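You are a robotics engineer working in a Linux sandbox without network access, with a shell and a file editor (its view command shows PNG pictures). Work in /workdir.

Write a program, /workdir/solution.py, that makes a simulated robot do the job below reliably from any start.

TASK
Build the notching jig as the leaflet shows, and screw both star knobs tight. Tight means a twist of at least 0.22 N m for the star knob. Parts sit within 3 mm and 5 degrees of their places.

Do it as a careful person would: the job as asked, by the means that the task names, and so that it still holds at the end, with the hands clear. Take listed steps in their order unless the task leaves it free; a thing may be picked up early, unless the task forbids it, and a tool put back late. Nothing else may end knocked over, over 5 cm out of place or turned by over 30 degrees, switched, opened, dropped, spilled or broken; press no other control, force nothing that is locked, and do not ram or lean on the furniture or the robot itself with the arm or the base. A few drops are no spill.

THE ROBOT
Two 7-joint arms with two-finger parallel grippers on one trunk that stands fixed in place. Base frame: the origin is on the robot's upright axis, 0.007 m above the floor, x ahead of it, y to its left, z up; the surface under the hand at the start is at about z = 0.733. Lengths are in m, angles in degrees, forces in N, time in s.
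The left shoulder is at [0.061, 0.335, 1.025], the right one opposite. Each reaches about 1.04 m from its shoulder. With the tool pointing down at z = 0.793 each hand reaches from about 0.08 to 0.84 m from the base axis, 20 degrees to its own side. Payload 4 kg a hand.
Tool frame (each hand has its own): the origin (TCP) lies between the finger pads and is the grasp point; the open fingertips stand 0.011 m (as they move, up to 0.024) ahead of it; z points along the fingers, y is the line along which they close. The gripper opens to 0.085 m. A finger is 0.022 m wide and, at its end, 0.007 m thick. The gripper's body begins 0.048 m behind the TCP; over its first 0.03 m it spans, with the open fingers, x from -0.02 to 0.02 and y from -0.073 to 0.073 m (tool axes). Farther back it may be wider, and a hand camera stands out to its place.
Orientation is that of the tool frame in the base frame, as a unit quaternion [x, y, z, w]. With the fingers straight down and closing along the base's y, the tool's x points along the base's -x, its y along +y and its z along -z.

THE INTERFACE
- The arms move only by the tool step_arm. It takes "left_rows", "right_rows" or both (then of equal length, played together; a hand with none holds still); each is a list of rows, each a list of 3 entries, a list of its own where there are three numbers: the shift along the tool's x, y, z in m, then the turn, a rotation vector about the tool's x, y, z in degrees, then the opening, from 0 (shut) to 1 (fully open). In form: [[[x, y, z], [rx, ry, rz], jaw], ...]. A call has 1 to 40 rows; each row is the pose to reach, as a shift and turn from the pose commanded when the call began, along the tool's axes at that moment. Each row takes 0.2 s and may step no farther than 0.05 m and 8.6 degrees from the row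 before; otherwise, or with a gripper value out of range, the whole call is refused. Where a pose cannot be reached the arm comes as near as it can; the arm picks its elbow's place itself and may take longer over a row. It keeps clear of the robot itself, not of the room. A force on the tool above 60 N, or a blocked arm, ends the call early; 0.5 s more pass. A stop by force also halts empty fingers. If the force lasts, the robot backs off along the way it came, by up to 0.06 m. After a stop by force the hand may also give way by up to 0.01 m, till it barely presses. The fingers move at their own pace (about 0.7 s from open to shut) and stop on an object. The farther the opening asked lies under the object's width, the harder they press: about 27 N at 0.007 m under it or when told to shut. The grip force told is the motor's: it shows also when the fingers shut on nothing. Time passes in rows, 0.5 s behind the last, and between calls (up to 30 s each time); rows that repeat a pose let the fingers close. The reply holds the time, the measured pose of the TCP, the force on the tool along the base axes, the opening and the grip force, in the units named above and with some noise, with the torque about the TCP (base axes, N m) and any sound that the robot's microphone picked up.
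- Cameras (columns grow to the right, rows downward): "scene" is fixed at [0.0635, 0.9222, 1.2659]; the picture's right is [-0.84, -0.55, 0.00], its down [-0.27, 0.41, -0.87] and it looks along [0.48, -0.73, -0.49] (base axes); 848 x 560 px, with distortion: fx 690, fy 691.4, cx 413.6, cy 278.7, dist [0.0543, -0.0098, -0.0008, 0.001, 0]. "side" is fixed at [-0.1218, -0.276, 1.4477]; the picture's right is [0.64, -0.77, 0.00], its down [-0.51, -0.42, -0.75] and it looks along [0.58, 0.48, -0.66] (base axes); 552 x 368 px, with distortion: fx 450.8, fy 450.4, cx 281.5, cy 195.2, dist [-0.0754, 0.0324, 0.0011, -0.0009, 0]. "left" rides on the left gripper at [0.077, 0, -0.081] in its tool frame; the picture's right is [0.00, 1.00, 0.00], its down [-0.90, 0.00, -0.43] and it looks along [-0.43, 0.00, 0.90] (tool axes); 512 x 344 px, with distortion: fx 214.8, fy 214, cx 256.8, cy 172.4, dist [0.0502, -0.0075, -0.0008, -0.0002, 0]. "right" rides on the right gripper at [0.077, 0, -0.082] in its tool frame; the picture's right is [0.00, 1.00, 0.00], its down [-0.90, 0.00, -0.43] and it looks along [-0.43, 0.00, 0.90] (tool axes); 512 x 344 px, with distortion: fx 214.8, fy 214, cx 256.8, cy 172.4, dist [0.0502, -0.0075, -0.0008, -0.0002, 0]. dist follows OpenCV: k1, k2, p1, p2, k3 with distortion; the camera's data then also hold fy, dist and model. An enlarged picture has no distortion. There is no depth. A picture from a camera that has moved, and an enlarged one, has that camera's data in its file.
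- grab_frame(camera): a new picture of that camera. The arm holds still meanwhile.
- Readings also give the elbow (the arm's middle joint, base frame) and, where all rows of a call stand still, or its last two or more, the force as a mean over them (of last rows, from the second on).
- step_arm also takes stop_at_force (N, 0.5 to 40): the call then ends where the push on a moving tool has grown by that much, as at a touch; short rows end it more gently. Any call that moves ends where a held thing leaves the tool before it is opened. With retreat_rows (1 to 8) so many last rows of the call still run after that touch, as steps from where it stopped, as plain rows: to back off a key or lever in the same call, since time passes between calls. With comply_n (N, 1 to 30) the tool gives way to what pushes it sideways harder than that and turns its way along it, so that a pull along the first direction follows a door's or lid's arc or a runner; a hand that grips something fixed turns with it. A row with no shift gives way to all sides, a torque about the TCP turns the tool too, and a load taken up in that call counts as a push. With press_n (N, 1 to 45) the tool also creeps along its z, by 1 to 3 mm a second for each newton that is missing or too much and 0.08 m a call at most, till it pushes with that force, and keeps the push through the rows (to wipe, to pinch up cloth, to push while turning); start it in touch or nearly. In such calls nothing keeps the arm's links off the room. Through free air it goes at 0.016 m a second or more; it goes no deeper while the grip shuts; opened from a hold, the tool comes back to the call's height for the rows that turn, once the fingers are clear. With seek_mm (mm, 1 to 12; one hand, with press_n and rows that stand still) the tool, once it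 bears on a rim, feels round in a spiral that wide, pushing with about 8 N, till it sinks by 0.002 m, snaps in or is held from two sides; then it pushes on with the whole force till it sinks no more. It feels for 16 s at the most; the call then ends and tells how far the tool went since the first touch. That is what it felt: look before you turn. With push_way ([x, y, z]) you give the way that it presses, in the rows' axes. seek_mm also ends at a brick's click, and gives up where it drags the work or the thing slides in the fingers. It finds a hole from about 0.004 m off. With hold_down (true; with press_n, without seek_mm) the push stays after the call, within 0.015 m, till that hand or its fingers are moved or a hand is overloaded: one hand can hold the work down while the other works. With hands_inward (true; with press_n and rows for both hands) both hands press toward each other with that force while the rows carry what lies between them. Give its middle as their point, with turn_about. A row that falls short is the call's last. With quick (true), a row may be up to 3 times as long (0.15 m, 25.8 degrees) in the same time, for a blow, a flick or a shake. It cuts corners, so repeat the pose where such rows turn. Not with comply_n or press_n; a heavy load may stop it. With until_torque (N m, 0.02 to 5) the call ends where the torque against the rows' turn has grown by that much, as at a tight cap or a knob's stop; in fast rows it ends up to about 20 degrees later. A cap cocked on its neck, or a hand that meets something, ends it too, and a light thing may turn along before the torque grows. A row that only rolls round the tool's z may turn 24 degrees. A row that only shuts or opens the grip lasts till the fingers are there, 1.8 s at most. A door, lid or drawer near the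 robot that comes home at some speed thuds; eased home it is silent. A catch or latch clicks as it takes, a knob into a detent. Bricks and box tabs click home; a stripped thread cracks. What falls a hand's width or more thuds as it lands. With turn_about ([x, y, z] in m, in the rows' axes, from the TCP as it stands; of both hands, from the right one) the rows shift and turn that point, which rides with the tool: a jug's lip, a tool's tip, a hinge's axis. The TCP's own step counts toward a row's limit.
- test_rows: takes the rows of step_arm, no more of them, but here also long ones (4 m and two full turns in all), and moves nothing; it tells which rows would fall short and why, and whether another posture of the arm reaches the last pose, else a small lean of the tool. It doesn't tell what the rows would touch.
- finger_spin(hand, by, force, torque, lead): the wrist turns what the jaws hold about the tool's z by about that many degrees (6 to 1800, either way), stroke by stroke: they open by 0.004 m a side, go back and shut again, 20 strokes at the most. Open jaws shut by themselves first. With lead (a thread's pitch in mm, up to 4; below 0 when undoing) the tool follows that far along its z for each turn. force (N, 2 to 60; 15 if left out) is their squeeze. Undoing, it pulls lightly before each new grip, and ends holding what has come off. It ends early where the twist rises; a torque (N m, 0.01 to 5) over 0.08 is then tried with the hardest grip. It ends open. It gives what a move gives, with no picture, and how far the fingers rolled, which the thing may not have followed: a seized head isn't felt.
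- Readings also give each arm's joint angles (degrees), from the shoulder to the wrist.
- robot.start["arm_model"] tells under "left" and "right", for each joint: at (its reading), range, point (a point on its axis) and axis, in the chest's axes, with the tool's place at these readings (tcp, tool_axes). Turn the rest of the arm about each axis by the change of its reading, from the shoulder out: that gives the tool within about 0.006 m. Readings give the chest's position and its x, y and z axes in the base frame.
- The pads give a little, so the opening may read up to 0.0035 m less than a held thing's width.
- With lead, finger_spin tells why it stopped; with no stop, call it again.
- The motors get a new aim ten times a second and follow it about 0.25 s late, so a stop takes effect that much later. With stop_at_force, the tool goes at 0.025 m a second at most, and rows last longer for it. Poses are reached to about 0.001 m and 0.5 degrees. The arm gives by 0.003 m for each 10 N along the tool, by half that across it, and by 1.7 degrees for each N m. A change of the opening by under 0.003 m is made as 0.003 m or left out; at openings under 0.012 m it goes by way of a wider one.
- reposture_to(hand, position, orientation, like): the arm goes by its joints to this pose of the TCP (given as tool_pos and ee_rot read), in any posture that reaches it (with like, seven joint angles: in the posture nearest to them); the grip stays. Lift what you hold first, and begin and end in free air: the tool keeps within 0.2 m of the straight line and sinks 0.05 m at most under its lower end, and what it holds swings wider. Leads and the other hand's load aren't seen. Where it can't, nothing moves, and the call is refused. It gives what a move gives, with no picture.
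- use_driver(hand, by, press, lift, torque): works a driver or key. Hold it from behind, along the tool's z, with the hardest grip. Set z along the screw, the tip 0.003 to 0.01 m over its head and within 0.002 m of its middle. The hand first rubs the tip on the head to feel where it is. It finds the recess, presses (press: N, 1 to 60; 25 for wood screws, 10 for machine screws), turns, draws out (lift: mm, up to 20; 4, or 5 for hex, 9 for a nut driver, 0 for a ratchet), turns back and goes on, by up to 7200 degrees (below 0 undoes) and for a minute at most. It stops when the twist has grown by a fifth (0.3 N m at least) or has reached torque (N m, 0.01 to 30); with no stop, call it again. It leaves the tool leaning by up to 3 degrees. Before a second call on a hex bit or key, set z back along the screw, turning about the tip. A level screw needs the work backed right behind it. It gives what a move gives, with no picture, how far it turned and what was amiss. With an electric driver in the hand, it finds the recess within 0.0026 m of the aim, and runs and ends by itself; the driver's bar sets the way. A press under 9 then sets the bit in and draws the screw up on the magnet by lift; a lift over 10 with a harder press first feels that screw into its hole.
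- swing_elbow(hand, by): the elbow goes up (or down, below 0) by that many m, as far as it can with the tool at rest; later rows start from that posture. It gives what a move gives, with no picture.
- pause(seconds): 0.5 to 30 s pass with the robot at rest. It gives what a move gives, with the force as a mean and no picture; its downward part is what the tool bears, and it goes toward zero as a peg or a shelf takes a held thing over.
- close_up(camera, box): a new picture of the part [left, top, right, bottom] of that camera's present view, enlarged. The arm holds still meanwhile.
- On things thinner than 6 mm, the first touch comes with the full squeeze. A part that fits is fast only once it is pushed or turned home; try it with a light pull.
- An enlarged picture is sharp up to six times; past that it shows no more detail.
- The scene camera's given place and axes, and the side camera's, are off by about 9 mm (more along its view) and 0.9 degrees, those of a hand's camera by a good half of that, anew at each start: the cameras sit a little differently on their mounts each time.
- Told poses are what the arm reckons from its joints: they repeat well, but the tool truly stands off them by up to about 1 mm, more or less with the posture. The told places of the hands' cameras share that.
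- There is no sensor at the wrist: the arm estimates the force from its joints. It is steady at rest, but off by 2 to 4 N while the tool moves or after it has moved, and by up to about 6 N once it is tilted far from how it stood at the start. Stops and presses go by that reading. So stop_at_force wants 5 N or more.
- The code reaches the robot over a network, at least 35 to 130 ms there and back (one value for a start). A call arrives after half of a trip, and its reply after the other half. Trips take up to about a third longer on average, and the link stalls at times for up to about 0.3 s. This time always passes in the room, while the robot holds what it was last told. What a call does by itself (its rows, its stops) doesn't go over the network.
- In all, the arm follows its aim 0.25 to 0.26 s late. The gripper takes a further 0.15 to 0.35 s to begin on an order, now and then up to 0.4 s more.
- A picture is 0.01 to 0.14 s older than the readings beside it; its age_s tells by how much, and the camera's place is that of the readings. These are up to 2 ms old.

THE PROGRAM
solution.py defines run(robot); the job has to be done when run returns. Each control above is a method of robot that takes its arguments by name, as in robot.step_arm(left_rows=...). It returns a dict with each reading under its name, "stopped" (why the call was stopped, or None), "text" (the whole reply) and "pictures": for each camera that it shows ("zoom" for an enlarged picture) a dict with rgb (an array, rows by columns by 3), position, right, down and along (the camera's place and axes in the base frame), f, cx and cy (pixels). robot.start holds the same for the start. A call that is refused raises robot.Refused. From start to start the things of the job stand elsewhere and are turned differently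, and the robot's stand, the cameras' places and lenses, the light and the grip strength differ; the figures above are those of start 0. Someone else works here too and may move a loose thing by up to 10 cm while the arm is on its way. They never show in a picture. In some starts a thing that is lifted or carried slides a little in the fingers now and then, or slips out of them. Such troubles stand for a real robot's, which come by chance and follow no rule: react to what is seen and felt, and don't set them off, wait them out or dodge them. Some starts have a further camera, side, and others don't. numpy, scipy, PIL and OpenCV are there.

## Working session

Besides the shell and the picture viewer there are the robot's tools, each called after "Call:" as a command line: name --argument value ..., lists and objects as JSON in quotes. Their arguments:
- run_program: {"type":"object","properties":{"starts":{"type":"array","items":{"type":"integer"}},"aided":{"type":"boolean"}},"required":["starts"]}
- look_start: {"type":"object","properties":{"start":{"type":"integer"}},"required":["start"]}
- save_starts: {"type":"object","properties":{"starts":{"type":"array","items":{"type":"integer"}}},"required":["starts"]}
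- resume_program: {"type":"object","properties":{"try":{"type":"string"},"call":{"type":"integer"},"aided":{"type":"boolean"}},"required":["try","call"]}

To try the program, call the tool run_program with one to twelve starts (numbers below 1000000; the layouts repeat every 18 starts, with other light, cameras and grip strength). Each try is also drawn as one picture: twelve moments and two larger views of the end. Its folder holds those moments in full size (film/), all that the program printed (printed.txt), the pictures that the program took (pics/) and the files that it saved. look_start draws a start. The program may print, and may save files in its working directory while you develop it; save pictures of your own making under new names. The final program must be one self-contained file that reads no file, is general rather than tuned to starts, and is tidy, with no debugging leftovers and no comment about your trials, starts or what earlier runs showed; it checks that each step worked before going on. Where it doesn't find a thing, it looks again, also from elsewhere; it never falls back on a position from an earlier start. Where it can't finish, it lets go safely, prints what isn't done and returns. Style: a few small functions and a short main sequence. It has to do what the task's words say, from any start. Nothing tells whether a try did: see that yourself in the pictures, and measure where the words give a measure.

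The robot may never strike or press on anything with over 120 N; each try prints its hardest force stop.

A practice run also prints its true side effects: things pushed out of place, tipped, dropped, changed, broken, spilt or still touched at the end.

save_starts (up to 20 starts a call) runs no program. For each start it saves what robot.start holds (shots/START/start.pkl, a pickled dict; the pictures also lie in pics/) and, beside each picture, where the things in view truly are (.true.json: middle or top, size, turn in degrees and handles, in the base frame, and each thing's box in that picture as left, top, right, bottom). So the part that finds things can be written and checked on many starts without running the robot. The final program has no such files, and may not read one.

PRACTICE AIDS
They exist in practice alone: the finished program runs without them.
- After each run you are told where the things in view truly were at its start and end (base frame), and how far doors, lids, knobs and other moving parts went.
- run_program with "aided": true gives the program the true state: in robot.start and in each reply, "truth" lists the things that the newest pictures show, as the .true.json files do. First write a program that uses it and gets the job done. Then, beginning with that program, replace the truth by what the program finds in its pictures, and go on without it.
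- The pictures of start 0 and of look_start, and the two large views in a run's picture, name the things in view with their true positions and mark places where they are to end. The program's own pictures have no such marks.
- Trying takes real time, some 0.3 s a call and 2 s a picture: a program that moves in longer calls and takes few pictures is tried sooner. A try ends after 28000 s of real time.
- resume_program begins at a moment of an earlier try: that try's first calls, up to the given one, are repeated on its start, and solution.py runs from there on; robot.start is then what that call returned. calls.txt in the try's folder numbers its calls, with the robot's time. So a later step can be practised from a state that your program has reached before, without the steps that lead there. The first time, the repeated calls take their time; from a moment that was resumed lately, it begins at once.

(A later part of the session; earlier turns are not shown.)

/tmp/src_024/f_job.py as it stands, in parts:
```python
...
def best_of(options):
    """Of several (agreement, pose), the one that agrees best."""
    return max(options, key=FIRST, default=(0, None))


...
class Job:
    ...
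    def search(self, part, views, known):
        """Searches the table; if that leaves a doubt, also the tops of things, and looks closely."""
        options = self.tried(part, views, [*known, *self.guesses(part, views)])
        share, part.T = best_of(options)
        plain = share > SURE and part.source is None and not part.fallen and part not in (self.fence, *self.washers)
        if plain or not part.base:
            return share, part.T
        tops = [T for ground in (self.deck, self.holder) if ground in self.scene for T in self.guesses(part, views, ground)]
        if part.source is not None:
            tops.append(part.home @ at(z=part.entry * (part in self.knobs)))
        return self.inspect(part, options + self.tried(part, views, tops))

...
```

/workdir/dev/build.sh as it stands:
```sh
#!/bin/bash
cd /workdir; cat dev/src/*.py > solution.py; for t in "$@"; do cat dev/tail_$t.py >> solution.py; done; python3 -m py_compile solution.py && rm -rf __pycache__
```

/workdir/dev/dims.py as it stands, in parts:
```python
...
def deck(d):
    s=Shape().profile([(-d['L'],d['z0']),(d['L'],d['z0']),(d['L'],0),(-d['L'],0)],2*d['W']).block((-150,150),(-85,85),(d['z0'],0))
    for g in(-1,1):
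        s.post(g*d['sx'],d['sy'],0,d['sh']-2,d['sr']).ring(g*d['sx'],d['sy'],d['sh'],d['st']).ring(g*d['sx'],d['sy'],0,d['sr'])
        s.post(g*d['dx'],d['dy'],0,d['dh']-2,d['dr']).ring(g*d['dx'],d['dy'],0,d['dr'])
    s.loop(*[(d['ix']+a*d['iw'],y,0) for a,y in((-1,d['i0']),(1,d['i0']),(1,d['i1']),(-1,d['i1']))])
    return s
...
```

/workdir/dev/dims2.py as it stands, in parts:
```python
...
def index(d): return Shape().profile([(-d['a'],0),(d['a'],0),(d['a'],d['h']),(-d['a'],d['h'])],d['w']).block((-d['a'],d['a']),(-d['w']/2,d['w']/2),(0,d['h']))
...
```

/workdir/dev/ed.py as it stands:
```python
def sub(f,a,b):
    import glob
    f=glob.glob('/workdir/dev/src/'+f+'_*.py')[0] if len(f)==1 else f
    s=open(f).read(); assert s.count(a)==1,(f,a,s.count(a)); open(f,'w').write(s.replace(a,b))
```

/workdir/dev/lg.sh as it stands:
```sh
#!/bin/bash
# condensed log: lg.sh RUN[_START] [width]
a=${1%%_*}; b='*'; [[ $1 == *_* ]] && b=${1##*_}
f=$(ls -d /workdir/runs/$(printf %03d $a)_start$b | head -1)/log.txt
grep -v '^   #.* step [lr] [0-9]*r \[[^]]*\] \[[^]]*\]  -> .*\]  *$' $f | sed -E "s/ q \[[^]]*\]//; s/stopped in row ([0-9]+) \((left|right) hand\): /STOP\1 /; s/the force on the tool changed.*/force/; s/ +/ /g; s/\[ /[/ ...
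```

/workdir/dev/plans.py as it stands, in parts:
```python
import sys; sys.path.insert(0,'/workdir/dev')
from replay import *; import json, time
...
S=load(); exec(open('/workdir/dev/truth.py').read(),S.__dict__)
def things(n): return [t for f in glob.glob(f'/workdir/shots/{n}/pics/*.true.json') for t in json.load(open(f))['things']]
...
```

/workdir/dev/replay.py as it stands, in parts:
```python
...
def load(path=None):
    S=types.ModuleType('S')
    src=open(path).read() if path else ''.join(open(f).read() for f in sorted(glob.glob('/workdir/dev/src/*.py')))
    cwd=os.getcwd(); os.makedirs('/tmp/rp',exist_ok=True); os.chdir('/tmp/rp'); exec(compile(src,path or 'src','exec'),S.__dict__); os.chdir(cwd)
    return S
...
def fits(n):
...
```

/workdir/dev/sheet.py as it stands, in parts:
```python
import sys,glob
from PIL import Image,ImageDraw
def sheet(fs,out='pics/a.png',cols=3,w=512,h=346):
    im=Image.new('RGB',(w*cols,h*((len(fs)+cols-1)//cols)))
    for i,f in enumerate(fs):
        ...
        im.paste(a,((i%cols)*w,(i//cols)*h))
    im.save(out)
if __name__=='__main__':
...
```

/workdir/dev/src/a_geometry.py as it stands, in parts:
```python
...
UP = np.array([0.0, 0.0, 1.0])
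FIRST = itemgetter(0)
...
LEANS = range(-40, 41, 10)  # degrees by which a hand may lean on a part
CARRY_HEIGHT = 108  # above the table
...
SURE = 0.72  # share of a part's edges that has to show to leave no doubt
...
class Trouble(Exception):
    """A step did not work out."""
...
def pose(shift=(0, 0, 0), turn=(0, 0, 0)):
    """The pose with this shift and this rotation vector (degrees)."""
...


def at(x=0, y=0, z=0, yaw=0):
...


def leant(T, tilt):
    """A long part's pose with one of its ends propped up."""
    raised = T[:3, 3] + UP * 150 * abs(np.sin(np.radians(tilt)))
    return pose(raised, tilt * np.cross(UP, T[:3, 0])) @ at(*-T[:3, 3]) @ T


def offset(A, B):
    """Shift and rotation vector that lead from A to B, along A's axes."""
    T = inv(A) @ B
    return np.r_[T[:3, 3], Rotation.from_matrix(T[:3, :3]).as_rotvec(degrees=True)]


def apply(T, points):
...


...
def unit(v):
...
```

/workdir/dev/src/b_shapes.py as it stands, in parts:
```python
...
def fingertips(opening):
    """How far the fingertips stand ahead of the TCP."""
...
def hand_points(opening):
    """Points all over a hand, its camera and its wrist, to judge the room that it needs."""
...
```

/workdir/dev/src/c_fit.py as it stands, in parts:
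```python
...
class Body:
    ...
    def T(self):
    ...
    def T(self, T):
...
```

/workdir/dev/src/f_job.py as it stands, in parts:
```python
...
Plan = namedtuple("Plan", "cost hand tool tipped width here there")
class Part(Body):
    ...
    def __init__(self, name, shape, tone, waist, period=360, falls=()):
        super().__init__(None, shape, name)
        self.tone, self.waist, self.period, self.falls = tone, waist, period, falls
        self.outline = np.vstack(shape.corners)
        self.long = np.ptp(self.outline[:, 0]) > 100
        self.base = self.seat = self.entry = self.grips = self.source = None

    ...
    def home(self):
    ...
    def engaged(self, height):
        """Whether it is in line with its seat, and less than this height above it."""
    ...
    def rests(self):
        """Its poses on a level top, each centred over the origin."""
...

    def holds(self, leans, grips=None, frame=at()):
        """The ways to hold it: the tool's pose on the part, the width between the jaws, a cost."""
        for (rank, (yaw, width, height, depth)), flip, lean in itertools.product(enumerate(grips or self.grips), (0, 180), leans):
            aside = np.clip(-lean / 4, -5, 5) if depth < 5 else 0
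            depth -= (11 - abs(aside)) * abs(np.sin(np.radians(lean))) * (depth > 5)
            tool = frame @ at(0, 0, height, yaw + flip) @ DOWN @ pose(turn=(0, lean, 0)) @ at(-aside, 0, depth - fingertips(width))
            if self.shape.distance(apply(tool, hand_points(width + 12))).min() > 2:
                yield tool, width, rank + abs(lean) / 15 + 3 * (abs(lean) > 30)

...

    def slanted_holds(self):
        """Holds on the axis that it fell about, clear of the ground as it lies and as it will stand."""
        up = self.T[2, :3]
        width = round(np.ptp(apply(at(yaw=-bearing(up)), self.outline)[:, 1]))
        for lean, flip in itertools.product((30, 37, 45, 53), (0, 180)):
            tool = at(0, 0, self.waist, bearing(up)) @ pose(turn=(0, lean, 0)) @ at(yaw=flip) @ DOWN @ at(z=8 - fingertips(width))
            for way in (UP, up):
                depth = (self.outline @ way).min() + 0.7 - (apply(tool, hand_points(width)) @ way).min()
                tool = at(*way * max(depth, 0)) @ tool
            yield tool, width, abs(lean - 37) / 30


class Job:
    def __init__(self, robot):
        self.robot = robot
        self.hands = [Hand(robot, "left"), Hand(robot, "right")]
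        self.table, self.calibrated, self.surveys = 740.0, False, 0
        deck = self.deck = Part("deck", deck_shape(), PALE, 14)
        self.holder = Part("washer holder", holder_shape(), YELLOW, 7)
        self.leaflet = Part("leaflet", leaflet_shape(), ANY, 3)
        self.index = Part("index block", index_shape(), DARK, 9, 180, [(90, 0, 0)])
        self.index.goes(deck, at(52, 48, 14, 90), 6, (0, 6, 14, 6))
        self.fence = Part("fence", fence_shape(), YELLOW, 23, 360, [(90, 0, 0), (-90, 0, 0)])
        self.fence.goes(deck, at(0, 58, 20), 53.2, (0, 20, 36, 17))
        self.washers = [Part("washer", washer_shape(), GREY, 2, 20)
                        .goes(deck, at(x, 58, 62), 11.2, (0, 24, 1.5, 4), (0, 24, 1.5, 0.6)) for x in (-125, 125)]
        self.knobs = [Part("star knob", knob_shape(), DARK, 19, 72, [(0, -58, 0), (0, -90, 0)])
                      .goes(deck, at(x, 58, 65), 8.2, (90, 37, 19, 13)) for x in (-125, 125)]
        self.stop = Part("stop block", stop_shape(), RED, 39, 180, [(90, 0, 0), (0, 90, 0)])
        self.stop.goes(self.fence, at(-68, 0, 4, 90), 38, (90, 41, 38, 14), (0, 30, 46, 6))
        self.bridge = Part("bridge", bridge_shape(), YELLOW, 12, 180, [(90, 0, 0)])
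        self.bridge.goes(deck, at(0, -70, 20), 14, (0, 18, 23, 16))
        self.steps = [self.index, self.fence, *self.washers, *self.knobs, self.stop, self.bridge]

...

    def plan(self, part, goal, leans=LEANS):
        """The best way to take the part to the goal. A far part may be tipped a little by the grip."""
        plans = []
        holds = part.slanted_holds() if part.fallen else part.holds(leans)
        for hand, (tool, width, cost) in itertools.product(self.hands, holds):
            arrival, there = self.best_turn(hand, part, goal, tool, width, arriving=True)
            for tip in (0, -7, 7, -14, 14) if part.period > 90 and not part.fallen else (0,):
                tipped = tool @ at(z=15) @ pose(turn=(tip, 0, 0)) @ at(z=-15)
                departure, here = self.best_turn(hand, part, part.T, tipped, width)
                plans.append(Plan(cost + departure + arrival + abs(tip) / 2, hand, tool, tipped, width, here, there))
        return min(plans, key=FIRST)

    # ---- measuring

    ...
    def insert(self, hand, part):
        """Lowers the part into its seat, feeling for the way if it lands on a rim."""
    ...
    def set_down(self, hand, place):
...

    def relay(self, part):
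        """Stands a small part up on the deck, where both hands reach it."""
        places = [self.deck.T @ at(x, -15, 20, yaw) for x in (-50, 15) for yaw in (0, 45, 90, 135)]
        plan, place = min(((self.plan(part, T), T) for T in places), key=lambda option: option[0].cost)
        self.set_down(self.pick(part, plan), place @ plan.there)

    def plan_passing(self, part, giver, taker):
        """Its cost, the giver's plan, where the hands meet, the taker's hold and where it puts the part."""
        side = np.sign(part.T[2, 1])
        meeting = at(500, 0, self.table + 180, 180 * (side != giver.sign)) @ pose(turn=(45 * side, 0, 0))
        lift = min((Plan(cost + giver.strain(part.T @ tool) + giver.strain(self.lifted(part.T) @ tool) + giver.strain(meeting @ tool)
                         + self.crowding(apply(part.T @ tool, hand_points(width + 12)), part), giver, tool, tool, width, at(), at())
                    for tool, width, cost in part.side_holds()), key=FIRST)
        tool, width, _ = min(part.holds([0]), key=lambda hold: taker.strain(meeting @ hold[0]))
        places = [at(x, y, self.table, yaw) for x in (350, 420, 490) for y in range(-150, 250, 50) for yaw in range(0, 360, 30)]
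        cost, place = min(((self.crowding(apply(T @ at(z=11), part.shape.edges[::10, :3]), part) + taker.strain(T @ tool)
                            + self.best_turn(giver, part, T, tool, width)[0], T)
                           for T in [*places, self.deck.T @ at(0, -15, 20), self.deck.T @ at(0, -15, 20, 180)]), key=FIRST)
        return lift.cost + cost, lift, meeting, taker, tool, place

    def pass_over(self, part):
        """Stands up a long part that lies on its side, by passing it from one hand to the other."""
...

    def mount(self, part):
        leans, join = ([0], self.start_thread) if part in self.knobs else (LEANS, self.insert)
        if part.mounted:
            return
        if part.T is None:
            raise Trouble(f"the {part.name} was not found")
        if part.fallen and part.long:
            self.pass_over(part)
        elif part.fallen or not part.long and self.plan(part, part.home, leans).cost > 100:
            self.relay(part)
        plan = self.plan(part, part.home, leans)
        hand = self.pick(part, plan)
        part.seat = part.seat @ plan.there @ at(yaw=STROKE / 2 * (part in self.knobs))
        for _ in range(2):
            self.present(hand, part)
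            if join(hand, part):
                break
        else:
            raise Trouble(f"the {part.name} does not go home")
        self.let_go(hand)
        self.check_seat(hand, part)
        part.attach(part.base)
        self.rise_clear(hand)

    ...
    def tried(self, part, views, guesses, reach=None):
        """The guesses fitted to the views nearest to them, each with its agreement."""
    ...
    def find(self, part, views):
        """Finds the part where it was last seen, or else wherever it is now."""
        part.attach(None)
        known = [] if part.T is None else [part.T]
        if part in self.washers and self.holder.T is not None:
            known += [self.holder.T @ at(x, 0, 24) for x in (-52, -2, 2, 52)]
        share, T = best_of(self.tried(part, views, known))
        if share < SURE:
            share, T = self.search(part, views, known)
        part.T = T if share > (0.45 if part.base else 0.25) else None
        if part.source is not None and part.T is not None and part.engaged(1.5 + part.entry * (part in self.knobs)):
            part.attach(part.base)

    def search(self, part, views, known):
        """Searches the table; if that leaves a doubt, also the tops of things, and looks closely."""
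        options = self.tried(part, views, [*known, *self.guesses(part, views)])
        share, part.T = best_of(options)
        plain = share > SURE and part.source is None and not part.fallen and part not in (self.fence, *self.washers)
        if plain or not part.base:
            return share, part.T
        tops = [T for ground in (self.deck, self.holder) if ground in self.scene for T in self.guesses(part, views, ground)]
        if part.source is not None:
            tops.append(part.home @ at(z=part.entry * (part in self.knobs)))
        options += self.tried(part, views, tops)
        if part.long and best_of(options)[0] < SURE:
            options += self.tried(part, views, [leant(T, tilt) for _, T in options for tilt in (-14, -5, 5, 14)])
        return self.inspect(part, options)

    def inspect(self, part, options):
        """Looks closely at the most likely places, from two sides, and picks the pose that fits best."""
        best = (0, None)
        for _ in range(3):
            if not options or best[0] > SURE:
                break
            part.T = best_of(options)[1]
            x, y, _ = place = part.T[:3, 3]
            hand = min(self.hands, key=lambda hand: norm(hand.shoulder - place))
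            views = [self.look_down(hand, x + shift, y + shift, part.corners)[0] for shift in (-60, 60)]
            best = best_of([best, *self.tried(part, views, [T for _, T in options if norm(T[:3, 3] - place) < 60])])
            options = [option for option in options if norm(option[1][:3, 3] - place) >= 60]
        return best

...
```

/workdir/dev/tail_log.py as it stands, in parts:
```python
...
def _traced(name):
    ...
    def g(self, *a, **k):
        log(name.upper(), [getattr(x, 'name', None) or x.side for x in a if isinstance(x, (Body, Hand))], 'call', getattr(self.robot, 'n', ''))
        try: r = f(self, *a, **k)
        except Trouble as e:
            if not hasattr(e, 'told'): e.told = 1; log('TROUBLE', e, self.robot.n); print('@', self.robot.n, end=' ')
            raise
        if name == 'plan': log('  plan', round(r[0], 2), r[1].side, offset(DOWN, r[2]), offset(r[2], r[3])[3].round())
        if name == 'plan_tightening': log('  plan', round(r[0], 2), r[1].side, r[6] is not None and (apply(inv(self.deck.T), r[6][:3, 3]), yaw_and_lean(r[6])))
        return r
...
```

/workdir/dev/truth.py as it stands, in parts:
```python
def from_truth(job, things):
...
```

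Call:
run_program --starts '[26,18,22]' --aided true

```text
start 26: the program crashed; ended at 574 s after 267 calls; force stops 0; side effects: none; picture: runs/026_start26/film.png
truly, at the start (base frame, m): jig deck middle [0.425, 0.105, 0.785], turned -174.0 degrees; low bridge middle [0.502, 0.452, 0.767], turned -12.0 degrees; dark index block middle [0.375, -0.027, 0.757], turned 69.0 degrees; notched fence middle [0.485, 0.278, 0.779], turned -9.0 degrees; stop block middle [0.393, -0.237, 0.772], turned 125.0 degrees; washer middle [0.511, -0.084, 0.774], turned -53.0 degrees; washer middle [0.544, -0.127, 0.774], turned -53.0 degrees; star knob middle [0.393, -0.126, 0.761], turned 143.0 degrees; star knob middle [0.556, -0.255, 0.761], turned -62.0 degrees; washer holder middle [0.543, -0.126, 0.763], turned -53.0 degrees; leaflet middle [0.828, 0.201, 0.881], turned -85.0 degrees
truly, at the end (base frame, m): jig deck middle [0.425, 0.105, 0.785], turned -174.0 degrees; low bridge middle [0.502, 0.452, 0.767], turned -12.0 degrees; dark index block middle [0.364, -0.002, 0.762], turned -82.0 degrees; notched fence middle [0.431, 0.047, 0.799], turned -174.0 degrees; stop block middle [0.393, -0.237, 0.772], turned 125.0 degrees; washer middle [0.511, -0.084, 0.774], turned -53.0 degrees; washer middle [0.544, -0.127, 0.774], turned -53.0 degrees; star knob middle [0.393, -0.126, 0.761], turned 143.0 degrees; star knob middle [0.556, -0.255, 0.761], turned -62.0 degrees; washer holder middle [0.543, -0.126, 0.763], turned -53.0 degrees; leaflet middle [0.828, 0.201, 0.881], turned -85.0 degrees
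@ 60 Trouble: DROP index block
@ 96 Trouble: the index block was not found
@ 128 Trouble: there is no way to handle the index block
@ 150 Trouble: the index block is not where it was expected
FAILED index block
@ 168 Trouble: DROP fence
Traceback (most recent call last):
  File "solution.py", line 1393, in run
    try: job.persist(job.mount, part); print('OK', part.name)
         ~~~~~~~~~~~^^^^^^^^^^^^^^^^^
  File "solution.py", line 1277, in persist
    return step(*arguments)
  File "solution.py", line 1337, in g
    try: r = f(self, *a, **k)
             ~^^^^^^^^^^^^^^^
  File "solution.py", line 1037, in mount
    self.check_seat(hand, part)
    ~~~~~~~~~~~~~~~^^^^^^^^^^^^
  File "solution.py", line 1337, in g
    try: r = f(self, *a, **k)
             ~^^^^^^^^^^^^^^^
  File "solution.py", line 972, in check_seat
    guesses = [part.home @ at(z=rise, yaw=turn)] + [part.T] * part.long
                                                   ~~~~~~~~~^~~~~~~~~~~
TypeError: can't multiply sequence by non-int of type 'numpy.bool'

start 18: the program crashed; ended at 440 s after 191 calls; force stops 0; side effects: none; picture: runs/026_start18/film.png
truly, at the start (base frame, m): jig deck middle [0.354, 0.213, 0.768], turned 75.0 degrees; low bridge middle [0.515, 0.539, 0.751], turned -180.0 degrees; dark index block middle [0.508, 0.151, 0.741], turned -172.0 degrees; notched fence middle [0.496, 0.426, 0.763], turned 6.0 degrees; stop block middle [0.562, 0.303, 0.756], turned -140.0 degrees; washer middle [0.553, -0.045, 0.757], turned -109.0 degrees; washer middle [0.535, -0.096, 0.757], turned -109.0 degrees; star knob middle [0.372, -0.166, 0.744], turned -116.0 degrees; star knob middle [0.555, 0.103, 0.744], turned -34.0 degrees; washer holder middle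 [0.536, -0.094, 0.746], turned -109.0 degrees; leaflet middle [0.778, 0.223, 0.865], turned -92.0 degrees
truly, at the end (base frame, m): jig deck middle [0.355, 0.213, 0.768], turned 75.0 degrees; low bridge middle [0.515, 0.539, 0.751], turned -180.0 degrees; dark index block middle [0.452, 0.186, 0.741], turned 153.0 degrees; notched fence middle [0.299, 0.228, 0.783], turned 75.0 degrees; stop block middle [0.562, 0.303, 0.756], turned -140.0 degrees; washer middle [0.553, -0.045, 0.757], turned -109.0 degrees; washer middle [0.535, -0.096, 0.757], turned -109.0 degrees; star knob middle [0.372, -0.166, 0.744], turned -116.0 degrees; star knob middle [0.555, 0.103, 0.744], turned -34.0 degrees; dark wedge middle [0.394, 0.671, 0.776], turned -96.0 degrees; wedge holder middle [0.397, 0.701, 0.747], turned -96.0 degrees; washer holder middle [0.536, -0.094, 0.746], turned -109.0 degrees
SOUND thud 64
@ 65 Trouble: DROP index block
@ 92 Trouble: there is no way to handle the index block
@ 110 Trouble: there is no way to handle the index block
@ 128 Trouble: there is no way to handle the index block
FAILED index block
SOUND thud 139
@ 140 Trouble: DROP fence
Traceback (most recent call last):
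  File "solution.py", line 1393, in run
    try: job.persist(job.mount, part); print('OK', part.name)
         ~~~~~~~~~~~^^^^^^^^^^^^^^^^^
  File "solution.py", line 1277, in persist
    return step(*arguments)
  File "solution.py", line 1337, in g
    try: r = f(self, *a, **k)
             ~^^^^^^^^^^^^^^^
  File "solution.py", line 1037, in mount
    self.check_seat(hand, part)
    ~~~~~~~~~~~~~~~^^^^^^^^^^^^
  File "solution.py", line 1337, in g
    try: r = f(self, *a, **k)
             ~^^^^^^^^^^^^^^^
  File "solution.py", line 972, in check_seat
    guesses = [part.home @ at(z=rise, yaw=turn)] + [part.T] * part.long
                                                   ~~~~~~~~~^~~~~~~~~~~
TypeError: can't multiply sequence by non-int of type 'numpy.bool'

start 22: the program crashed; ended at 529 s after 221 calls; force stops 0; side effects: none; picture: runs/026_start22/film.png
truly, at the start (base frame, m): jig deck middle [0.475, 0.055, 0.783], turned -90.0 degrees; low bridge middle [0.607, 0.413, 0.766], turned 175.0 degrees; dark index block middle [0.424, -0.177, 0.756], turned -87.0 degrees; notched fence middle [0.506, 0.258, 0.778], turned 179.0 degrees; stop block middle [0.333, -0.029, 0.771], turned -69.0 degrees; washer middle [0.507, -0.187, 0.772], turned -92.0 degrees; washer middle [0.505, -0.241, 0.772], turned -92.0 degrees; star knob middle [0.336, -0.239, 0.759], turned -128.0 degrees; star knob middle [0.619, -0.332, 0.759], turned 76.0 degrees; washer holder middle [0.505, -0.239, 0.761], turned -92.0 degrees; leaflet middle [0.775, -0.057, 0.88], turned -74.0 degrees
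truly, at the end (base frame, m): jig deck middle [0.471, 0.056, 0.783], turned -91.0 degrees; low bridge middle [0.607, 0.413, 0.766], turned 175.0 degrees; dark index block middle [0.519, 0.003, 0.77], turned -91.0 degrees; notched fence middle [0.528, 0.055, 0.798], turned -91.0 degrees; stop block middle [0.333, -0.029, 0.771], turned -69.0 degrees; washer middle [0.507, -0.187, 0.772], turned -92.0 degrees; washer middle [0.505, -0.241, 0.772], turned -92.0 degrees; star knob middle [0.336, -0.239, 0.759], turned -128.0 degrees; star knob middle [0.619, -0.332, 0.759], turned 76.0 degrees; leaflet middle [0.775, -0.057, 0.88], turned -74.0 degrees; dark wedge middle [0.38, 0.515, 0.791], turned -90.0 degrees; dark wedge middle [0.38, 0.575, 0.791], turned -90.0 degrees; wedge holder middle [0.38, 0.545, 0.762], turned -90.0 degrees; washer holder middle [0.505, -0.239, 0.761], turned -92.0 degrees
@ 60 Trouble: DROP index block
SOUND thud 113
@ 114 Trouble: DROP index block
OK index block
@ 152 Trouble: DROP fence
SLID fence 3; Traceback (most recent call last):
  File "<frozen runpy>", line 203, in _run_module_as_main
  File "<frozen runpy>", line 88, in _run_code
  File "solution.py", line 1393, in run
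    try: job.persist(job.mount, part); print('OK', part.name)
         ~~~~~~~~~~~^^^^^^^^^^^^^^^^^
  File "solution.py", line 1277, in persist
    return step(*arguments)
  File "solution.py", line 1337, in g
    try: r = f(self, *a, **k)
             ~^^^^^^^^^^^^^^^
  File "solution.py", line 1037, in mount
    self.check_seat(hand, part)
    ~~~~~~~~~~~~~~~^^^^^^^^^^^^
  File "solution.py", line 1337, in g
    try: r = f(self, *a, **k)
             ~^^^^^^^^^^^^^^^
  File "solution.py", line 972, in check_seat
    guesses = [part.home @ at(z=rise, yaw=turn)] + [part.T] * part.long
                                                   ~~~~~~~~~^~~~~~~~~~~
TypeError: can't multiply sequence by non-int of type 'numpy.bool'
```

```bash
cd /workdir
grep -h "TRUTH\|tried index" runs/026_start26/log.txt runs/026_start18/log.txt | sed -E 's/ +/ /g' | cut -c1-130 | head -14; grep -h "TRUTH\|RELAY" runs/026_start22/log.txt | cut -c1-110; python3 dev/sheet.py 26_26 82 92
```

```text
 tried index block 16 0.93[375. -27. 747.][0. 0. 1.] 0.44[232. 293. 746.][-0. 0. 1.]
 TRUTH dark index block [0.363, -0.002, 0.762] yaw -80.0 tilt 90 [0.748, 0.776]
 tried index block 16 0.71[354. -2. 750.][0. 1. 0.] 0.71[372. 1. 750.][-0. 1. -0.]
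 tried index block 3 0.38[352. -8. 750.][ 0. 1. -0.] 0.27[368. 1. 750.][-0. 1. 0.]
 tried index block 4 0.19[530. 714. 746.][ 0. -0. 1.] 0.08[534. 760. 746.][0. 0. 1.]
 tried index block 2 0.01[918. 4. 746.][0. 0. 1.] 0.01[924. -2. 746.][0. 0. 1.]
 tried index block 16 0.60[355. -3. 750.][0. 1. 0.] 0.58[373. 0. 750.][0. 1. 0.]
 tried index block 3 0.47[372. 1. 750.][-0. 1. 0.] 0.35[353. -4. 750.][0. 1. 0.]
 tried index block 2 0.10[246. 21. 750.][-0. 1. -0.] 0.08[263. 25. 750.][0. 1. 0.]
 tried index block 2 0.16[ 278. -181. 746.][0. 0. 1.] 0.06[ 278. -184. 746.][0. 0. 1.]
 TRUTH notched fence [0.417, 0.15, 0.778] yaw -134.0 tilt 90 [0.768, 0.788]
 tried index block 1 0.63[372. 0. 750.][-0. 1. -0.]
 tried index block 17 0.63[372. 0. 750.][-0. 1. -0.] 0.62[354. -2. 750.][0. 1. 0.]
 tried index block 1 0.62[379. 48. 761.][-0. -0. 1.]
  TRUTH dark index block [0.511, -0.023, 0.776] yaw -92.0 tilt 0 [0.767, 0.785]
  TRUTH dark index block [0.523, 0.003, 0.77] yaw -90.0 tilt 0 [0.761, 0.779]
  TRUTH notched fence [0.5, 0.171, 0.798] yaw -134.0 tilt 0 [0.767, 0.829]
```

View /workdir/pics/a.png

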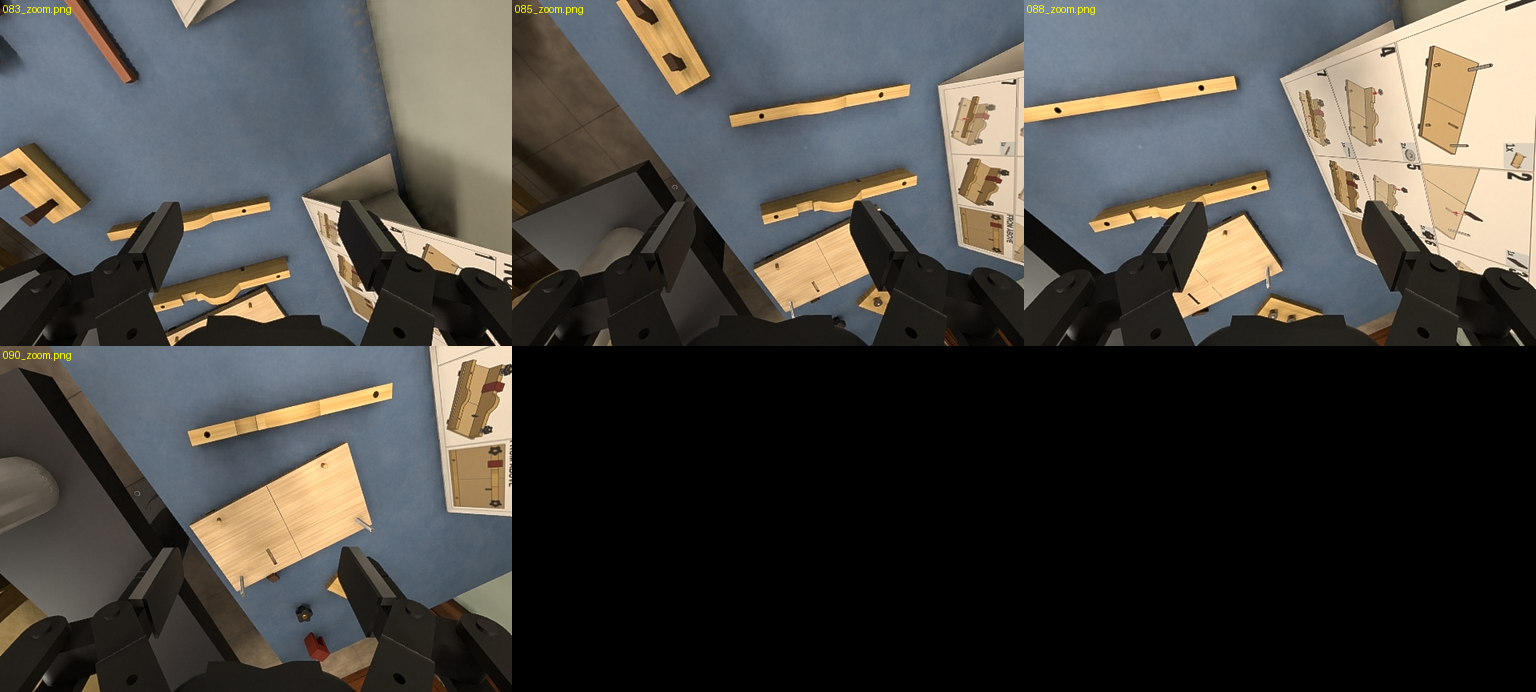

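```bash
cd /workdir && cat > /tmp/e1.py <<'EOF'
import sys; sys.path.insert(0,'/workdir/dev')
from ed import sub
def cut(f,a,b,new):
    import glob
    f=glob.glob('/workdir/dev/src/'+f+'_*.py')[0]; s=open(f).read(); i=s.index(a); j=s.index(b,i); open(f,'w').write(s[:i]+new+s[j:])
cut('a',"def leant(","def offset(","")
sub('f',"self.long = np.ptp(self.outline[:, 0]) > 100","self.long = bool(np.ptp(self.outline[:, 0]) > 100)")
sub('f',"""        options += self.tried(part, views, tops)
        if part.long and best_of(options)[0] < SURE:
            options += self.tried(part, views, [leant(T, tilt) for _, T in options for tilt in (-14, -5, 5, 14)])
        return self.inspect(part, options)""","""        return self.inspect(part, options + self.tried(part, views, tops))""")
sub('f',"""            best = best_of([best, *self.tried(part, views, [T for _, T in options if norm(T[:3, 3] - place) < 60])])
""","""            near = [T for _, T in options if norm(T[:3, 3] - place) < 60]
            found = self.tried(part, views, near)
            if best_of(found)[0] < 0.85:
                found += [(share - 0.05, T) for level in near for share, T in self.tried(part, views, part.leanings(level))]
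            best = best_of([best, *found])
""")
sub('f','''    def holds(self, leans,''','''    def leanings(self, T):
        """Poses like this one, but propped up at an end or at a side."""
        middle, along = apply(T, (0, 0, self.waist)), unit(T[:3, 0] * (1, 1, 0))
        pitches, rolls = ((-14, -5, 5, 14), (-25, 25)) if self.long else ((-40, -20, 20, 40), (-35, 35))
        for turn in (*np.outer(pitches, np.cross(UP, along)), *np.outer(rolls, along)):
            leant = pose(middle, turn) @ at(*-middle) @ T
            yield at(z=apply(T, self.outline)[:, 2].min() - apply(leant, self.outline)[:, 2].min()) @ leant

    def holds(self, leans,''')
cut('f',"    def slanted_holds(","class Job",'''    def slanted_holds(self, goal):
        """Holds that are clear of the ground both as the part lies and as it will lie at the goal."""
        ups = goal[2, :3], self.T[2, :3]
        for axis, lean in itertools.product(np.r_[np.eye(3), -np.eye(3)], (-24, -8, 0, 8, 24)):
            if abs(ups @ axis).max() > 0.4 or np.dot(*ups) < -0.3:
                continue
            spread, back = self.outline @ axis, unit(sum(ups) * (1 - abs(axis)))
            width = round(np.ptp(spread))
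            tool = pose(UP * self.waist * (1 - abs(axis)) + axis * (spread.min() + width / 2))
            tool[:3, :3] = np.c_[np.cross(back, axis), axis, -back]
            tool = tool @ pose(turn=(0, lean, 0)) @ at(z=8 - fingertips(width))
            for up in ups:
                tool = at(*up * max((self.outline @ up).min() + 0.7 - (apply(tool, hand_points(width)) @ up).min(), 0)) @ tool
            if max(tool[:3, 2] @ up for up in ups) < -0.58:
                yield tool, width, abs(lean) / 15


''')
sub('f','''    def plan(self, part, goal, leans=LEANS):''','''    def plan(self, part, goal, holds=None):''')
sub('f',"        holds = part.slanted_holds() if part.fallen else part.holds(leans)\n","        holds = holds or part.holds([0] if part in self.knobs else LEANS)\n")
sub('f',"        return min(plans, key=FIRST)\n\n    # ---- measuring","        return min(plans, key=FIRST, default=Plan(np.inf, *[None] * 6))\n\n    # ---- measuring")
cut('f',"    def relay(","    def plan_passing",'''    def relay(self, part):
        """Puts a small part on the deck, where both hands get at it; upright, if that can be done."""
        options = []
        for rest in part.rests():
            places = [self.deck.T @ at(x, -15, 20, yaw) @ rest for x in (-50, 15) for yaw in range(0, 360, 60)]
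            options += [(self.plan(part, place, part.slanted_holds(place)), place) for place in places]
            plan, place = min(options, key=lambda option: option[0].cost)
            if plan.cost < 100:
                break
        self.set_down(self.pick(part, plan), place @ plan.there)

''')
cut('f',"    def mount(","        hand = self.pick(part, plan)\n        part.seat",'''    def make_ready(self, part):
        """Stands the part up or moves it, till one hand can take it home. Returns the plan for that."""
        if part.T is None:
            raise Trouble(f"the {part.name} was not found")
        if part.long and part.fallen:
            self.pass_over(part)
        for _ in range(4):
            plan = self.plan(part, part.home)
            if part.long or plan.cost < 100 and not part.fallen:
                return plan
            self.relay(part)
        raise Trouble(f"the {part.name} cannot be brought to its place")

    def mount(self, part):
        if part.mounted:
            return
        plan, join = self.make_ready(part), self.start_thread if part in self.knobs else self.insert
''')
sub('f',"""        part.T = T if share > (0.45 if part.base else 0.25) else None
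        if part.source is not None and part.T is not None and part.engaged(""","""        part.T = T if share > (0.55 if part.base else 0.25) else None
        if part.source is not None and share > SURE and part.engaged(""")
EOF
python3 /tmp/e1.py; cat >> dev/ed.py <<'EOF'
def cut(f,a,b,new):
    import glob
    f=glob.glob('/workdir/dev/src/'+f+'_*.py')[0]; s=open(f).read(); i=s.index(a); j=s.index(b,i); open(f,'w').write(s[:i]+new+s[j:])
EOF
cat > /tmp/t.py <<'EOF'
import sys; sys.path.insert(0,'/workdir/dev')
from plans import *
np.set_printoptions(precision=2,suppress=True)
for n in (8,16):
  R=types.SimpleNamespace(start=pickle.load(open(f'/workdir/shots/{n}/start.pkl','rb')))
  for name,turn in (('index',(90,0,0)),('stop',(90,0,0)),('stop',(0,90,0)),('stop',(180,0,0)),('knob',(0,-58,0)),('knob',(0,180,0))):
    job=S.Job(R); S.from_truth(job,things(n)); job.table=job.deck.T[2,3]; p=job.knobs[0] if name=='knob' else getattr(job,name)
    f=p.falls; p.falls=[turn]; p.T=S.at(*p.T[:2,3],job.table,40)@list(p.rests())[1]; p.falls=f; out=[]; t=time.time()
    def pick(part,plan):
        if plan.cost>100: raise S.Trouble('no way')
        out.append(f'{plan.hand.side[0]}{plan.cost:.0f} w{plan.width} lean{np.degrees(np.arccos(-(part.T@plan.here@plan.tool)[2,2])):.0f}')
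    def sd(h,T): p.T=T; out.append(f'-> up{T[2,:3]}')
    job.pick=pick; job.set_down=sd
    try: out.append(round(job.make_ready(p).cost))
    except S.Trouble as e: out.append(e)
    print(n,name,turn,*out,f'{time.time()-t:.0f}s')
EOF
sed -i 's/72, \[(0, -58, 0), (0, -90, 0)\])/72, [(0, -58, 0), (0, -90, 0), (0, 180, 0)])/; s/180, \[(90, 0, 0), (0, 90, 0)\])/180, [(90, 0, 0), (0, 90, 0), (180, 0, 0)])/' dev/src/f_job.py; python3 /tmp/t.py
```

```text
8 index (90, 0, 0) r1 w40 lean45 -> up[0. 0. 1.] 4 2s
8 stop (90, 0, 0) r0 w40 lean45 -> up[0. 0. 1.] 0 2s
8 stop (0, 90, 0) l0 w29 lean45 -> up[0. 0. 1.] 1 2s
8 stop (180, 0, 0) r0 w40 lean45 -> up[0. 1. 0.] l4 w40 lean37 -> up[0. 0. 1.] 0 3s
8 knob (0, -58, 0) l1 w38 lean29 -> up[0. 0. 1.] 0 2s
8 knob (0, 180, 0) r0 w38 lean45 -> up[1. 0. 0.] r3 w38 lean45 -> up[0. 0. 1.] 0 3s
16 index (90, 0, 0) r1 w40 lean37 -> up[0. 0. 1.] 4 1s
16 stop (90, 0, 0) r1 w40 lean45 -> up[0. 0. 1.] 1 2s
16 stop (0, 90, 0) l0 w29 lean45 -> up[0. 0. 1.] 1 2s
16 stop (180, 0, 0) l0 w40 lean45 -> up[0. 1. 0.] r2 w40 lean45 -> up[0. 0. 1.] 1 2s
16 knob (0, -58, 0) l1 w38 lean29 -> up[0. 0. 1.] 0 3s
16 knob (0, 180, 0) r0 w38 lean45 -> up[1. 0. 0.] l0 w38 lean16 -> up[0.85 0.   0.53] l3 w38 lean5 -> up[0. 0. 1.] 0 5s
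```

```bash
cd /workdir && python3 - <<'EOF'
import sys; sys.path.insert(0,'/workdir/dev')
from ed import sub
sub('f',"max(self.table + CARRY_HEIGHT - T[2, 3], 20)","max(self.table + CARRY_HEIGHT + 25 * (1 - T[2, 2]) - T[2, 3], 20)")
EOF
dev/build.sh log drop x
```

```text
(no output)
```

Call:
run_program --starts '[26,18]' --aided true

```text
start 26: the program ran to its end; ended at 2183 s after 925 calls; force stops 0; side effects: index bridge is still touched; picture: runs/027_start26/film.png
truly, at the start (base frame, m): jig deck middle [0.425, 0.105, 0.785], turned -174.0 degrees; low bridge middle [0.502, 0.452, 0.767], turned -12.0 degrees; dark index block middle [0.375, -0.027, 0.757], turned 69.0 degrees; notched fence middle [0.485, 0.278, 0.779], turned -9.0 degrees; stop block middle [0.393, -0.237, 0.772], turned 125.0 degrees; washer middle [0.511, -0.084, 0.774], turned -53.0 degrees; washer middle [0.544, -0.127, 0.774], turned -53.0 degrees; star knob middle [0.393, -0.126, 0.761], turned 143.0 degrees; star knob middle [0.556, -0.255, 0.761], turned -62.0 degrees; washer holder middle [0.543, -0.126, 0.763], turned -53.0 degrees; leaflet middle [0.828, 0.201, 0.881], turned -85.0 degrees
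truly, at the end (base frame, m): jig deck middle [0.425, 0.1, 0.785], turned -172.0 degrees; low bridge middle [0.297, 0.069, 0.798], turned 166.0 degrees; dark index block middle [0.404, 0.116, 0.771], turned -94.0 degrees; notched fence middle [0.432, 0.041, 0.799], turned -172.0 degrees; stop block middle [0.5, 0.051, 0.796], turned -82.0 degrees; washer middle [0.511, -0.084, 0.774], turned -53.0 degrees; washer middle [0.539, 0.012, 0.75], turned -51.0 degrees; star knob middle [0.486, -0.163, 0.761], turned -146.0 degrees; star knob middle [0.556, -0.255, 0.761], turned -62.0 degrees; dark wedge middle [0.326, 0.582, 0.792], turned -84.0 degrees; dark wedge middle [0.32, 0.641, 0.792], turned -84.0 degrees; wedge holder middle [0.323, 0.611, 0.763], turned -84.0 degrees
@ 61 Trouble: DROP index block
@ 114 Trouble: the fingers missed the index block
@ 145 Trouble: the fingers missed the index block
@ 174 Trouble: the fingers missed the index block
FAILED index block
@ 192 Trouble: DROP fence
SLID fence 2; OK fence
SOUND thud 304
@ 305 Trouble: DROP washer
SOUND thud 344
@ 345 Trouble: DROP washer
@ 372 Trouble: there is no way to handle the washer
@ 390 Trouble: there is no way to handle the washer
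FAILED washer
SOUND thud 404
@ 405 Trouble: DROP star knob
@ 440 Trouble: the star knob was not found
@ 472 Trouble: the star knob was not found
@ 503 Trouble: the star knob was not found
FAILED star knob
SOUND thud 517
@ 518 Trouble: DROP stop block
SOUND thud 583
@ 584 Trouble: DROP stop block
@ 650 Trouble: the stop block does not sit in its place
OK stop block
SOUND thud 741
@ 742 Trouble: DROP bridge
SLID bridge 13; @ 828 Trouble: DROP bridge
@ 879 Trouble: the bridge was not found
@ 924 Trouble: the bridge was not found
FAILED bridge

start 18: the program crashed; ended at 1078 s after 489 calls; force stops 0; side effects: none; picture: runs/027_start18/film.png
truly, at the start (base frame, m): jig deck middle [0.354, 0.213, 0.768], turned 75.0 degrees; low bridge middle [0.515, 0.539, 0.751], turned -180.0 degrees; dark index block middle [0.508, 0.151, 0.741], turned -172.0 degrees; notched fence middle [0.496, 0.426, 0.763], turned 6.0 degrees; stop block middle [0.562, 0.303, 0.756], turned -140.0 degrees; washer middle [0.553, -0.045, 0.757], turned -109.0 degrees; washer middle [0.535, -0.096, 0.757], turned -109.0 degrees; star knob middle [0.372, -0.166, 0.744], turned -116.0 degrees; star knob middle [0.555, 0.103, 0.744], turned -34.0 degrees; washer holder middle [0.536, -0.094, 0.746], turned -109.0 degrees; leaflet middle [0.778, 0.223, 0.865], turned -92.0 degrees
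truly, at the end (base frame, m): jig deck middle [0.354, 0.213, 0.768], turned 75.0 degrees; low bridge middle [0.515, 0.539, 0.751], turned -180.0 degrees; dark index block middle [0.469, 0.202, 0.735], turned 93.0 degrees; notched fence middle [0.298, 0.228, 0.783], turned 75.0 degrees; stop block middle [0.562, 0.303, 0.756], turned -140.0 degrees; washer middle [0.265, 0.108, 0.795], turned 10.0 degrees; washer middle [0.535, -0.096, 0.757], turned -109.0 degrees; star knob middle [0.372, -0.166, 0.744], turned -116.0 degrees; star knob middle [0.302, 0.122, 0.773], turned 78.0 degrees; dark wedge middle [0.4, 0.731, 0.776], turned -96.0 degrees; dark wedge middle [0.394, 0.671, 0.776], turned -96.0 degrees; wedge holder middle [0.397, 0.701, 0.747], turned -96.0 degrees; notched rail middle [0.631, 0.879, 0.746], turned -95.0 degrees; rack shelf middle [0.506, 0.992, 0.755], turned -96.0 degrees
SOUND thud 60
@ 61 Trouble: DROP index block
@ 94 Trouble: the index block is not where it was expected
@ 127 Trouble: the index block is not where it was expected
@ 159 Trouble: the fingers missed the index block
FAILED index block
@ 178 Trouble: DROP fence
OK fence
@ 297 Trouble: DROP washer
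@ 335 Trouble: the fingers missed the washer
@ 368 Trouble: the fingers missed the washer
@ 402 Trouble: DROP washer
FAILED washer
@ 419 Trouble: DROP star knob
@ 458 Trouble: the star knob was not found
Traceback (most recent call last):
  File "solution.py", line 1412, in run
    try: job.persist(job.mount, part); print('OK', part.name)
         ~~~~~~~~~~~^^^^^^^^^^^^^^^^^
  File "solution.py", line 1296, in persist
    return step(*arguments)
  File "solution.py", line 1356, in g
    try: r = f(self, *a, **k)
             ~^^^^^^^^^^^^^^^
  File "solution.py", line 1045, in mount
    plan, join = self.make_ready(part), self.start_thread if part in self.knobs else self.insert
                 ~~~~~~~~~~~~~~~^^^^^^
  File "solution.py", line 1039, in make_ready
    self.relay(part)
    ~~~~~~~~~~^^^^^^
  File "solution.py", line 1356, in g
    try: r = f(self, *a, **k)
             ~^^^^^^^^^^^^^^^
  File "solution.py", line 989, in relay
    options += [(self.plan(part, place, part.slanted_holds(place)), place) for place in places]
                 ~~~~~~~~~^^^^^^^^^^^^^^^^^^^^^^^^^^^^^^^^^^^^^^^^
  File "solution.py", line 1360, in g
    if name == 'plan': log('  plan', round(r[0], 2), r[1].side, offset(DOWN, r[2]), offset(r[2], r[3])[3].round())
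                                                     ^^^^^^^^^
AttributeError: 'NoneType' object has no attribute 'side'
```

```bash
cd /workdir && cp -r dev/src /tmp/src_027; sed -i "s/if name == 'plan': log/if name == 'plan' and r[0] < 100 and len(a) < 3: log/; s/^        log(name.upper()/        if name != 'plan': log(name.upper()/" dev/tail_log.py
dev/lg.sh 27_18 140 | awk '/DROP index/||/TRUTH dark/,/MOUNT \[fence/' | grep -v "repo\|SURVEY\|RECOVER\|TAKE_ST\|PLAN\|^ plan\|MOUNT" | head -36; echo; dev/lg.sh 27_18 140 | awk '/TRUTH washer/,/MOUNT \[star/' | grep -v "repo\|SURVEY\|RECOVER\|TAKE_ST\|PLAN\|MOUNT" | head -16; grep -B1 "TROUBLE the fingers missed" runs/027*/log.txt | grep -o "#.* w [0-9.]*" | sed -E 's/ +/ /g'
```

```text
 TRUTH dark index block [0.464, 0.182, 0.735] yaw -26.0 tilt 90 [0.732, 0.738]
TROUBLE DROP index block 61
SEARCH [index block] call 83
 tried index block 16 0.93[457. 187. 736.][0. 1. -0.] 0.93[473. 180. 736.][-0. 1. -0.]
 tried index block 1 0.64[322. 277. 747.][0. -0. 1.]
INSPECT [index block] call 83
 tried index block 4 0.42[472. 180. 736.][-0. 1. -0.] 0.42[456. 188. 736.][0. 1. 0.]
 tried index block 6 0.61[458. 187. 736.][-0.06 0.96 0.29] 0.49[458. 187. 735.][-0.11 0.91 0.4]
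 tried index block 6 0.26[463. 205. 732.][-0.07 -0.52 0.85] 0.24[479. 185. 724.][-0.03 0.61 0.79]
 tried index block 6 0.79[457. 188. 739.][0. 0.99 -0.1] 0.70[456. 188. 739.][-0. 1. -0.08]
 tried index block 6 0.78[472. 180. 738.][-0.01 1. -0.03] 0.78[472. 180. 737.][-0. 0.99 0.11]
RELAY [index block] call 88
PICK [index block] call 88
 fit [index block] 1 r4 q=0.54 [-0.96 12.38 -6.35 -11.88 6.45 19.46] @ [451.57 189.62 751.7] 69.7
 fit [index block] 1 r2 q=0.22 [-0.84 3.94 -2.88 4.62 -3.01 -2.03] @ [447.73 188.94 754.75] 66.37
TROUBLE the index block is not where it was expected 94
 tried leaflet 1 0.63[778. 226. 733.][0. -0.01 1.]
SEARCH [leaflet] call 116
 tried leaflet 3 0.63[778. 226. 733.][0. -0.01 1.] 0.63[778. 225. 733.][0. -0. 1.]
 tried index block 1 0.57[456. 187. 738.][0.22 0.96 0.19]
SEARCH [index block] call 116
 tried index block 17 0.90[458. 187. 736.][0. 1. -0.] 0.88[474. 179. 736.][-0. 1. -0.]
INSPECT [index block] call 116
 tried index block 5 0.70[472. 180. 736.][-0. 1. -0.] 0.70[456. 188. 736.][0. 1. 0.]
 tried index block 6 0.80[456. 188. 737.][0. 1. -0.1] 0.63[458. 187. 735.][0.02 0.97 0.25]
 tried index block 6 0.63[458. 187. 735.][-0.04 0.97 0.25] 0.36[472. 180. 723.][-0.01 -0.13 0.99]
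 tried index block 6 0.21[478. 185. 730.][-0.08 0.64 0.76] 0.17[483. 195. 733.][-0.19 -0.58 0.79]
 tried index block 6 0.78[456. 188. 736.][0. 1. 0.06] 0.64[456. 188. 737.][-0.01 0.99 -0.13]
 tried index block 6 0.67[472. 180. 736.][0.01 0.99 0.1] 0.64[473. 180. 740.][0.04 0.97 -0.25]
RELAY [index block] call 121
PICK [index block] call 121
 fit [index block] 1 r4 q=0.48 [-0.26 14.55 -6.54 -11.73 6.36 19.08] @ [451.63 189.8 752.33] 69.75
 fit [index block] 1 r2 q=0.20 [-1.59 1.7 -2.03 3.43 -1.95 -3.96] @ [448.86 188.72 753.16] 67.33
TROUBLE the index block is not where it was expected 127
RELAY [index block] call 149
PICK [index block] call 149

 TRUTH washer [0.293, 0.093, 0.753] yaw -75.0 tilt 0 [0.752, 0.755]
 TRUTH washer [0.535, -0.096, 0.757] yaw -109.0 tilt 0 [0.756, 0.759]
TROUBLE DROP washer 297
 tried washer 5 0.98[537. -95. 756.][-0. -0. 1.] 0.97[537. -95. 756.][-0. 0. 1.]
 tried washer 2 0.41[516. -143. 756.][-0. 0. 1.] 0.40[556. -46. 756.][-0. 0. 1.]
SEARCH [washer] call 319
 tried washer 10 0.89[689. 29. 733.][0. -0. 1.] 0.87[689. 29. 733.][0. 0. 1.]
INSPECT [washer] call 319
 tried washer 2 0.45[688. 29. 733.][0. 0. 1.] 0.43[688. 28. 733.][0. 0. 1.]
 tried washer 6 0.51[690. 35. 746.][0.57 0.04 0.82] 0.49[688. 36. 744.][-0.64 0.01 0.76]
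 tried washer 6 0.74[691. 35. 747.][-0.66 0.04 0.75] 0.57[690. 35. 744.][0.59 0.06 0.8]
 tried washer 3 0.65[294. 94. 753.][-0. -0. 1.] 0.64[294. 94. 753.][-0. -0. 1.]
 tried washer 6 0.86[294. 95. 754.][0.02 -0.02 1.] 0.85[294. 95. 754.][0. -0.01 1.]
 tried washer 6 0.89[294. 94. 754.][-0.07 -0.1 0.99] 0.86[294. 95. 754.][0. 0. 1.]
 tried washer 6 0.30[266. 110. 792.][-0.83 0.05 0.55] 0.27[267. 109. 795.][0.87 0. 0.49]
 plan 10.06 left [3.2 0. -24.9 0. -20. 0.] 0.0
#159 t=375.9 step r 3r [-0. 0. 0.] [ 0. -0. -0.] -> [462.3 181.7 763.2] F [0.7, 1.0, 3.3] Tz -0.08 w 0.0
#335 t=747.6 step l 3r [0. 0. 0.] [ 0. 0. -0.] -> [297.6 93.4 780.6] F [2.4, 2.9, 7.7] Tz 0.14 w 0.0
#368 t=814.3 step l 3r [0. 0. 0.] [-0. -0. 0.] -> [293.7 92.5 779.7] F [0.5, 0.7, 6.0] Tz -0.08 w 0.0
#114 t=271.3 step l 3r [-0. 0. 0.] [0. 0. 0.] -> [407.6 135.4 799.5] F [-0.8, -1.6, 0.1] Tz 0.25 w 0.0
#145 t=331.0 step l 3r [ 0. -0. 0.] [ 0. -0. 0.] -> [406.2 135.8 800.2] F [-1.8, -2.3, -0.2] Tz 0.35 w 0.0
#174 t=388.2 step l 3r [0. 0. 0.] [-0. -0. -0.] -> [406.9 135.6 799.8] F [0.1, -1.7, 0.3] Tz 0.27 w 0.0
```

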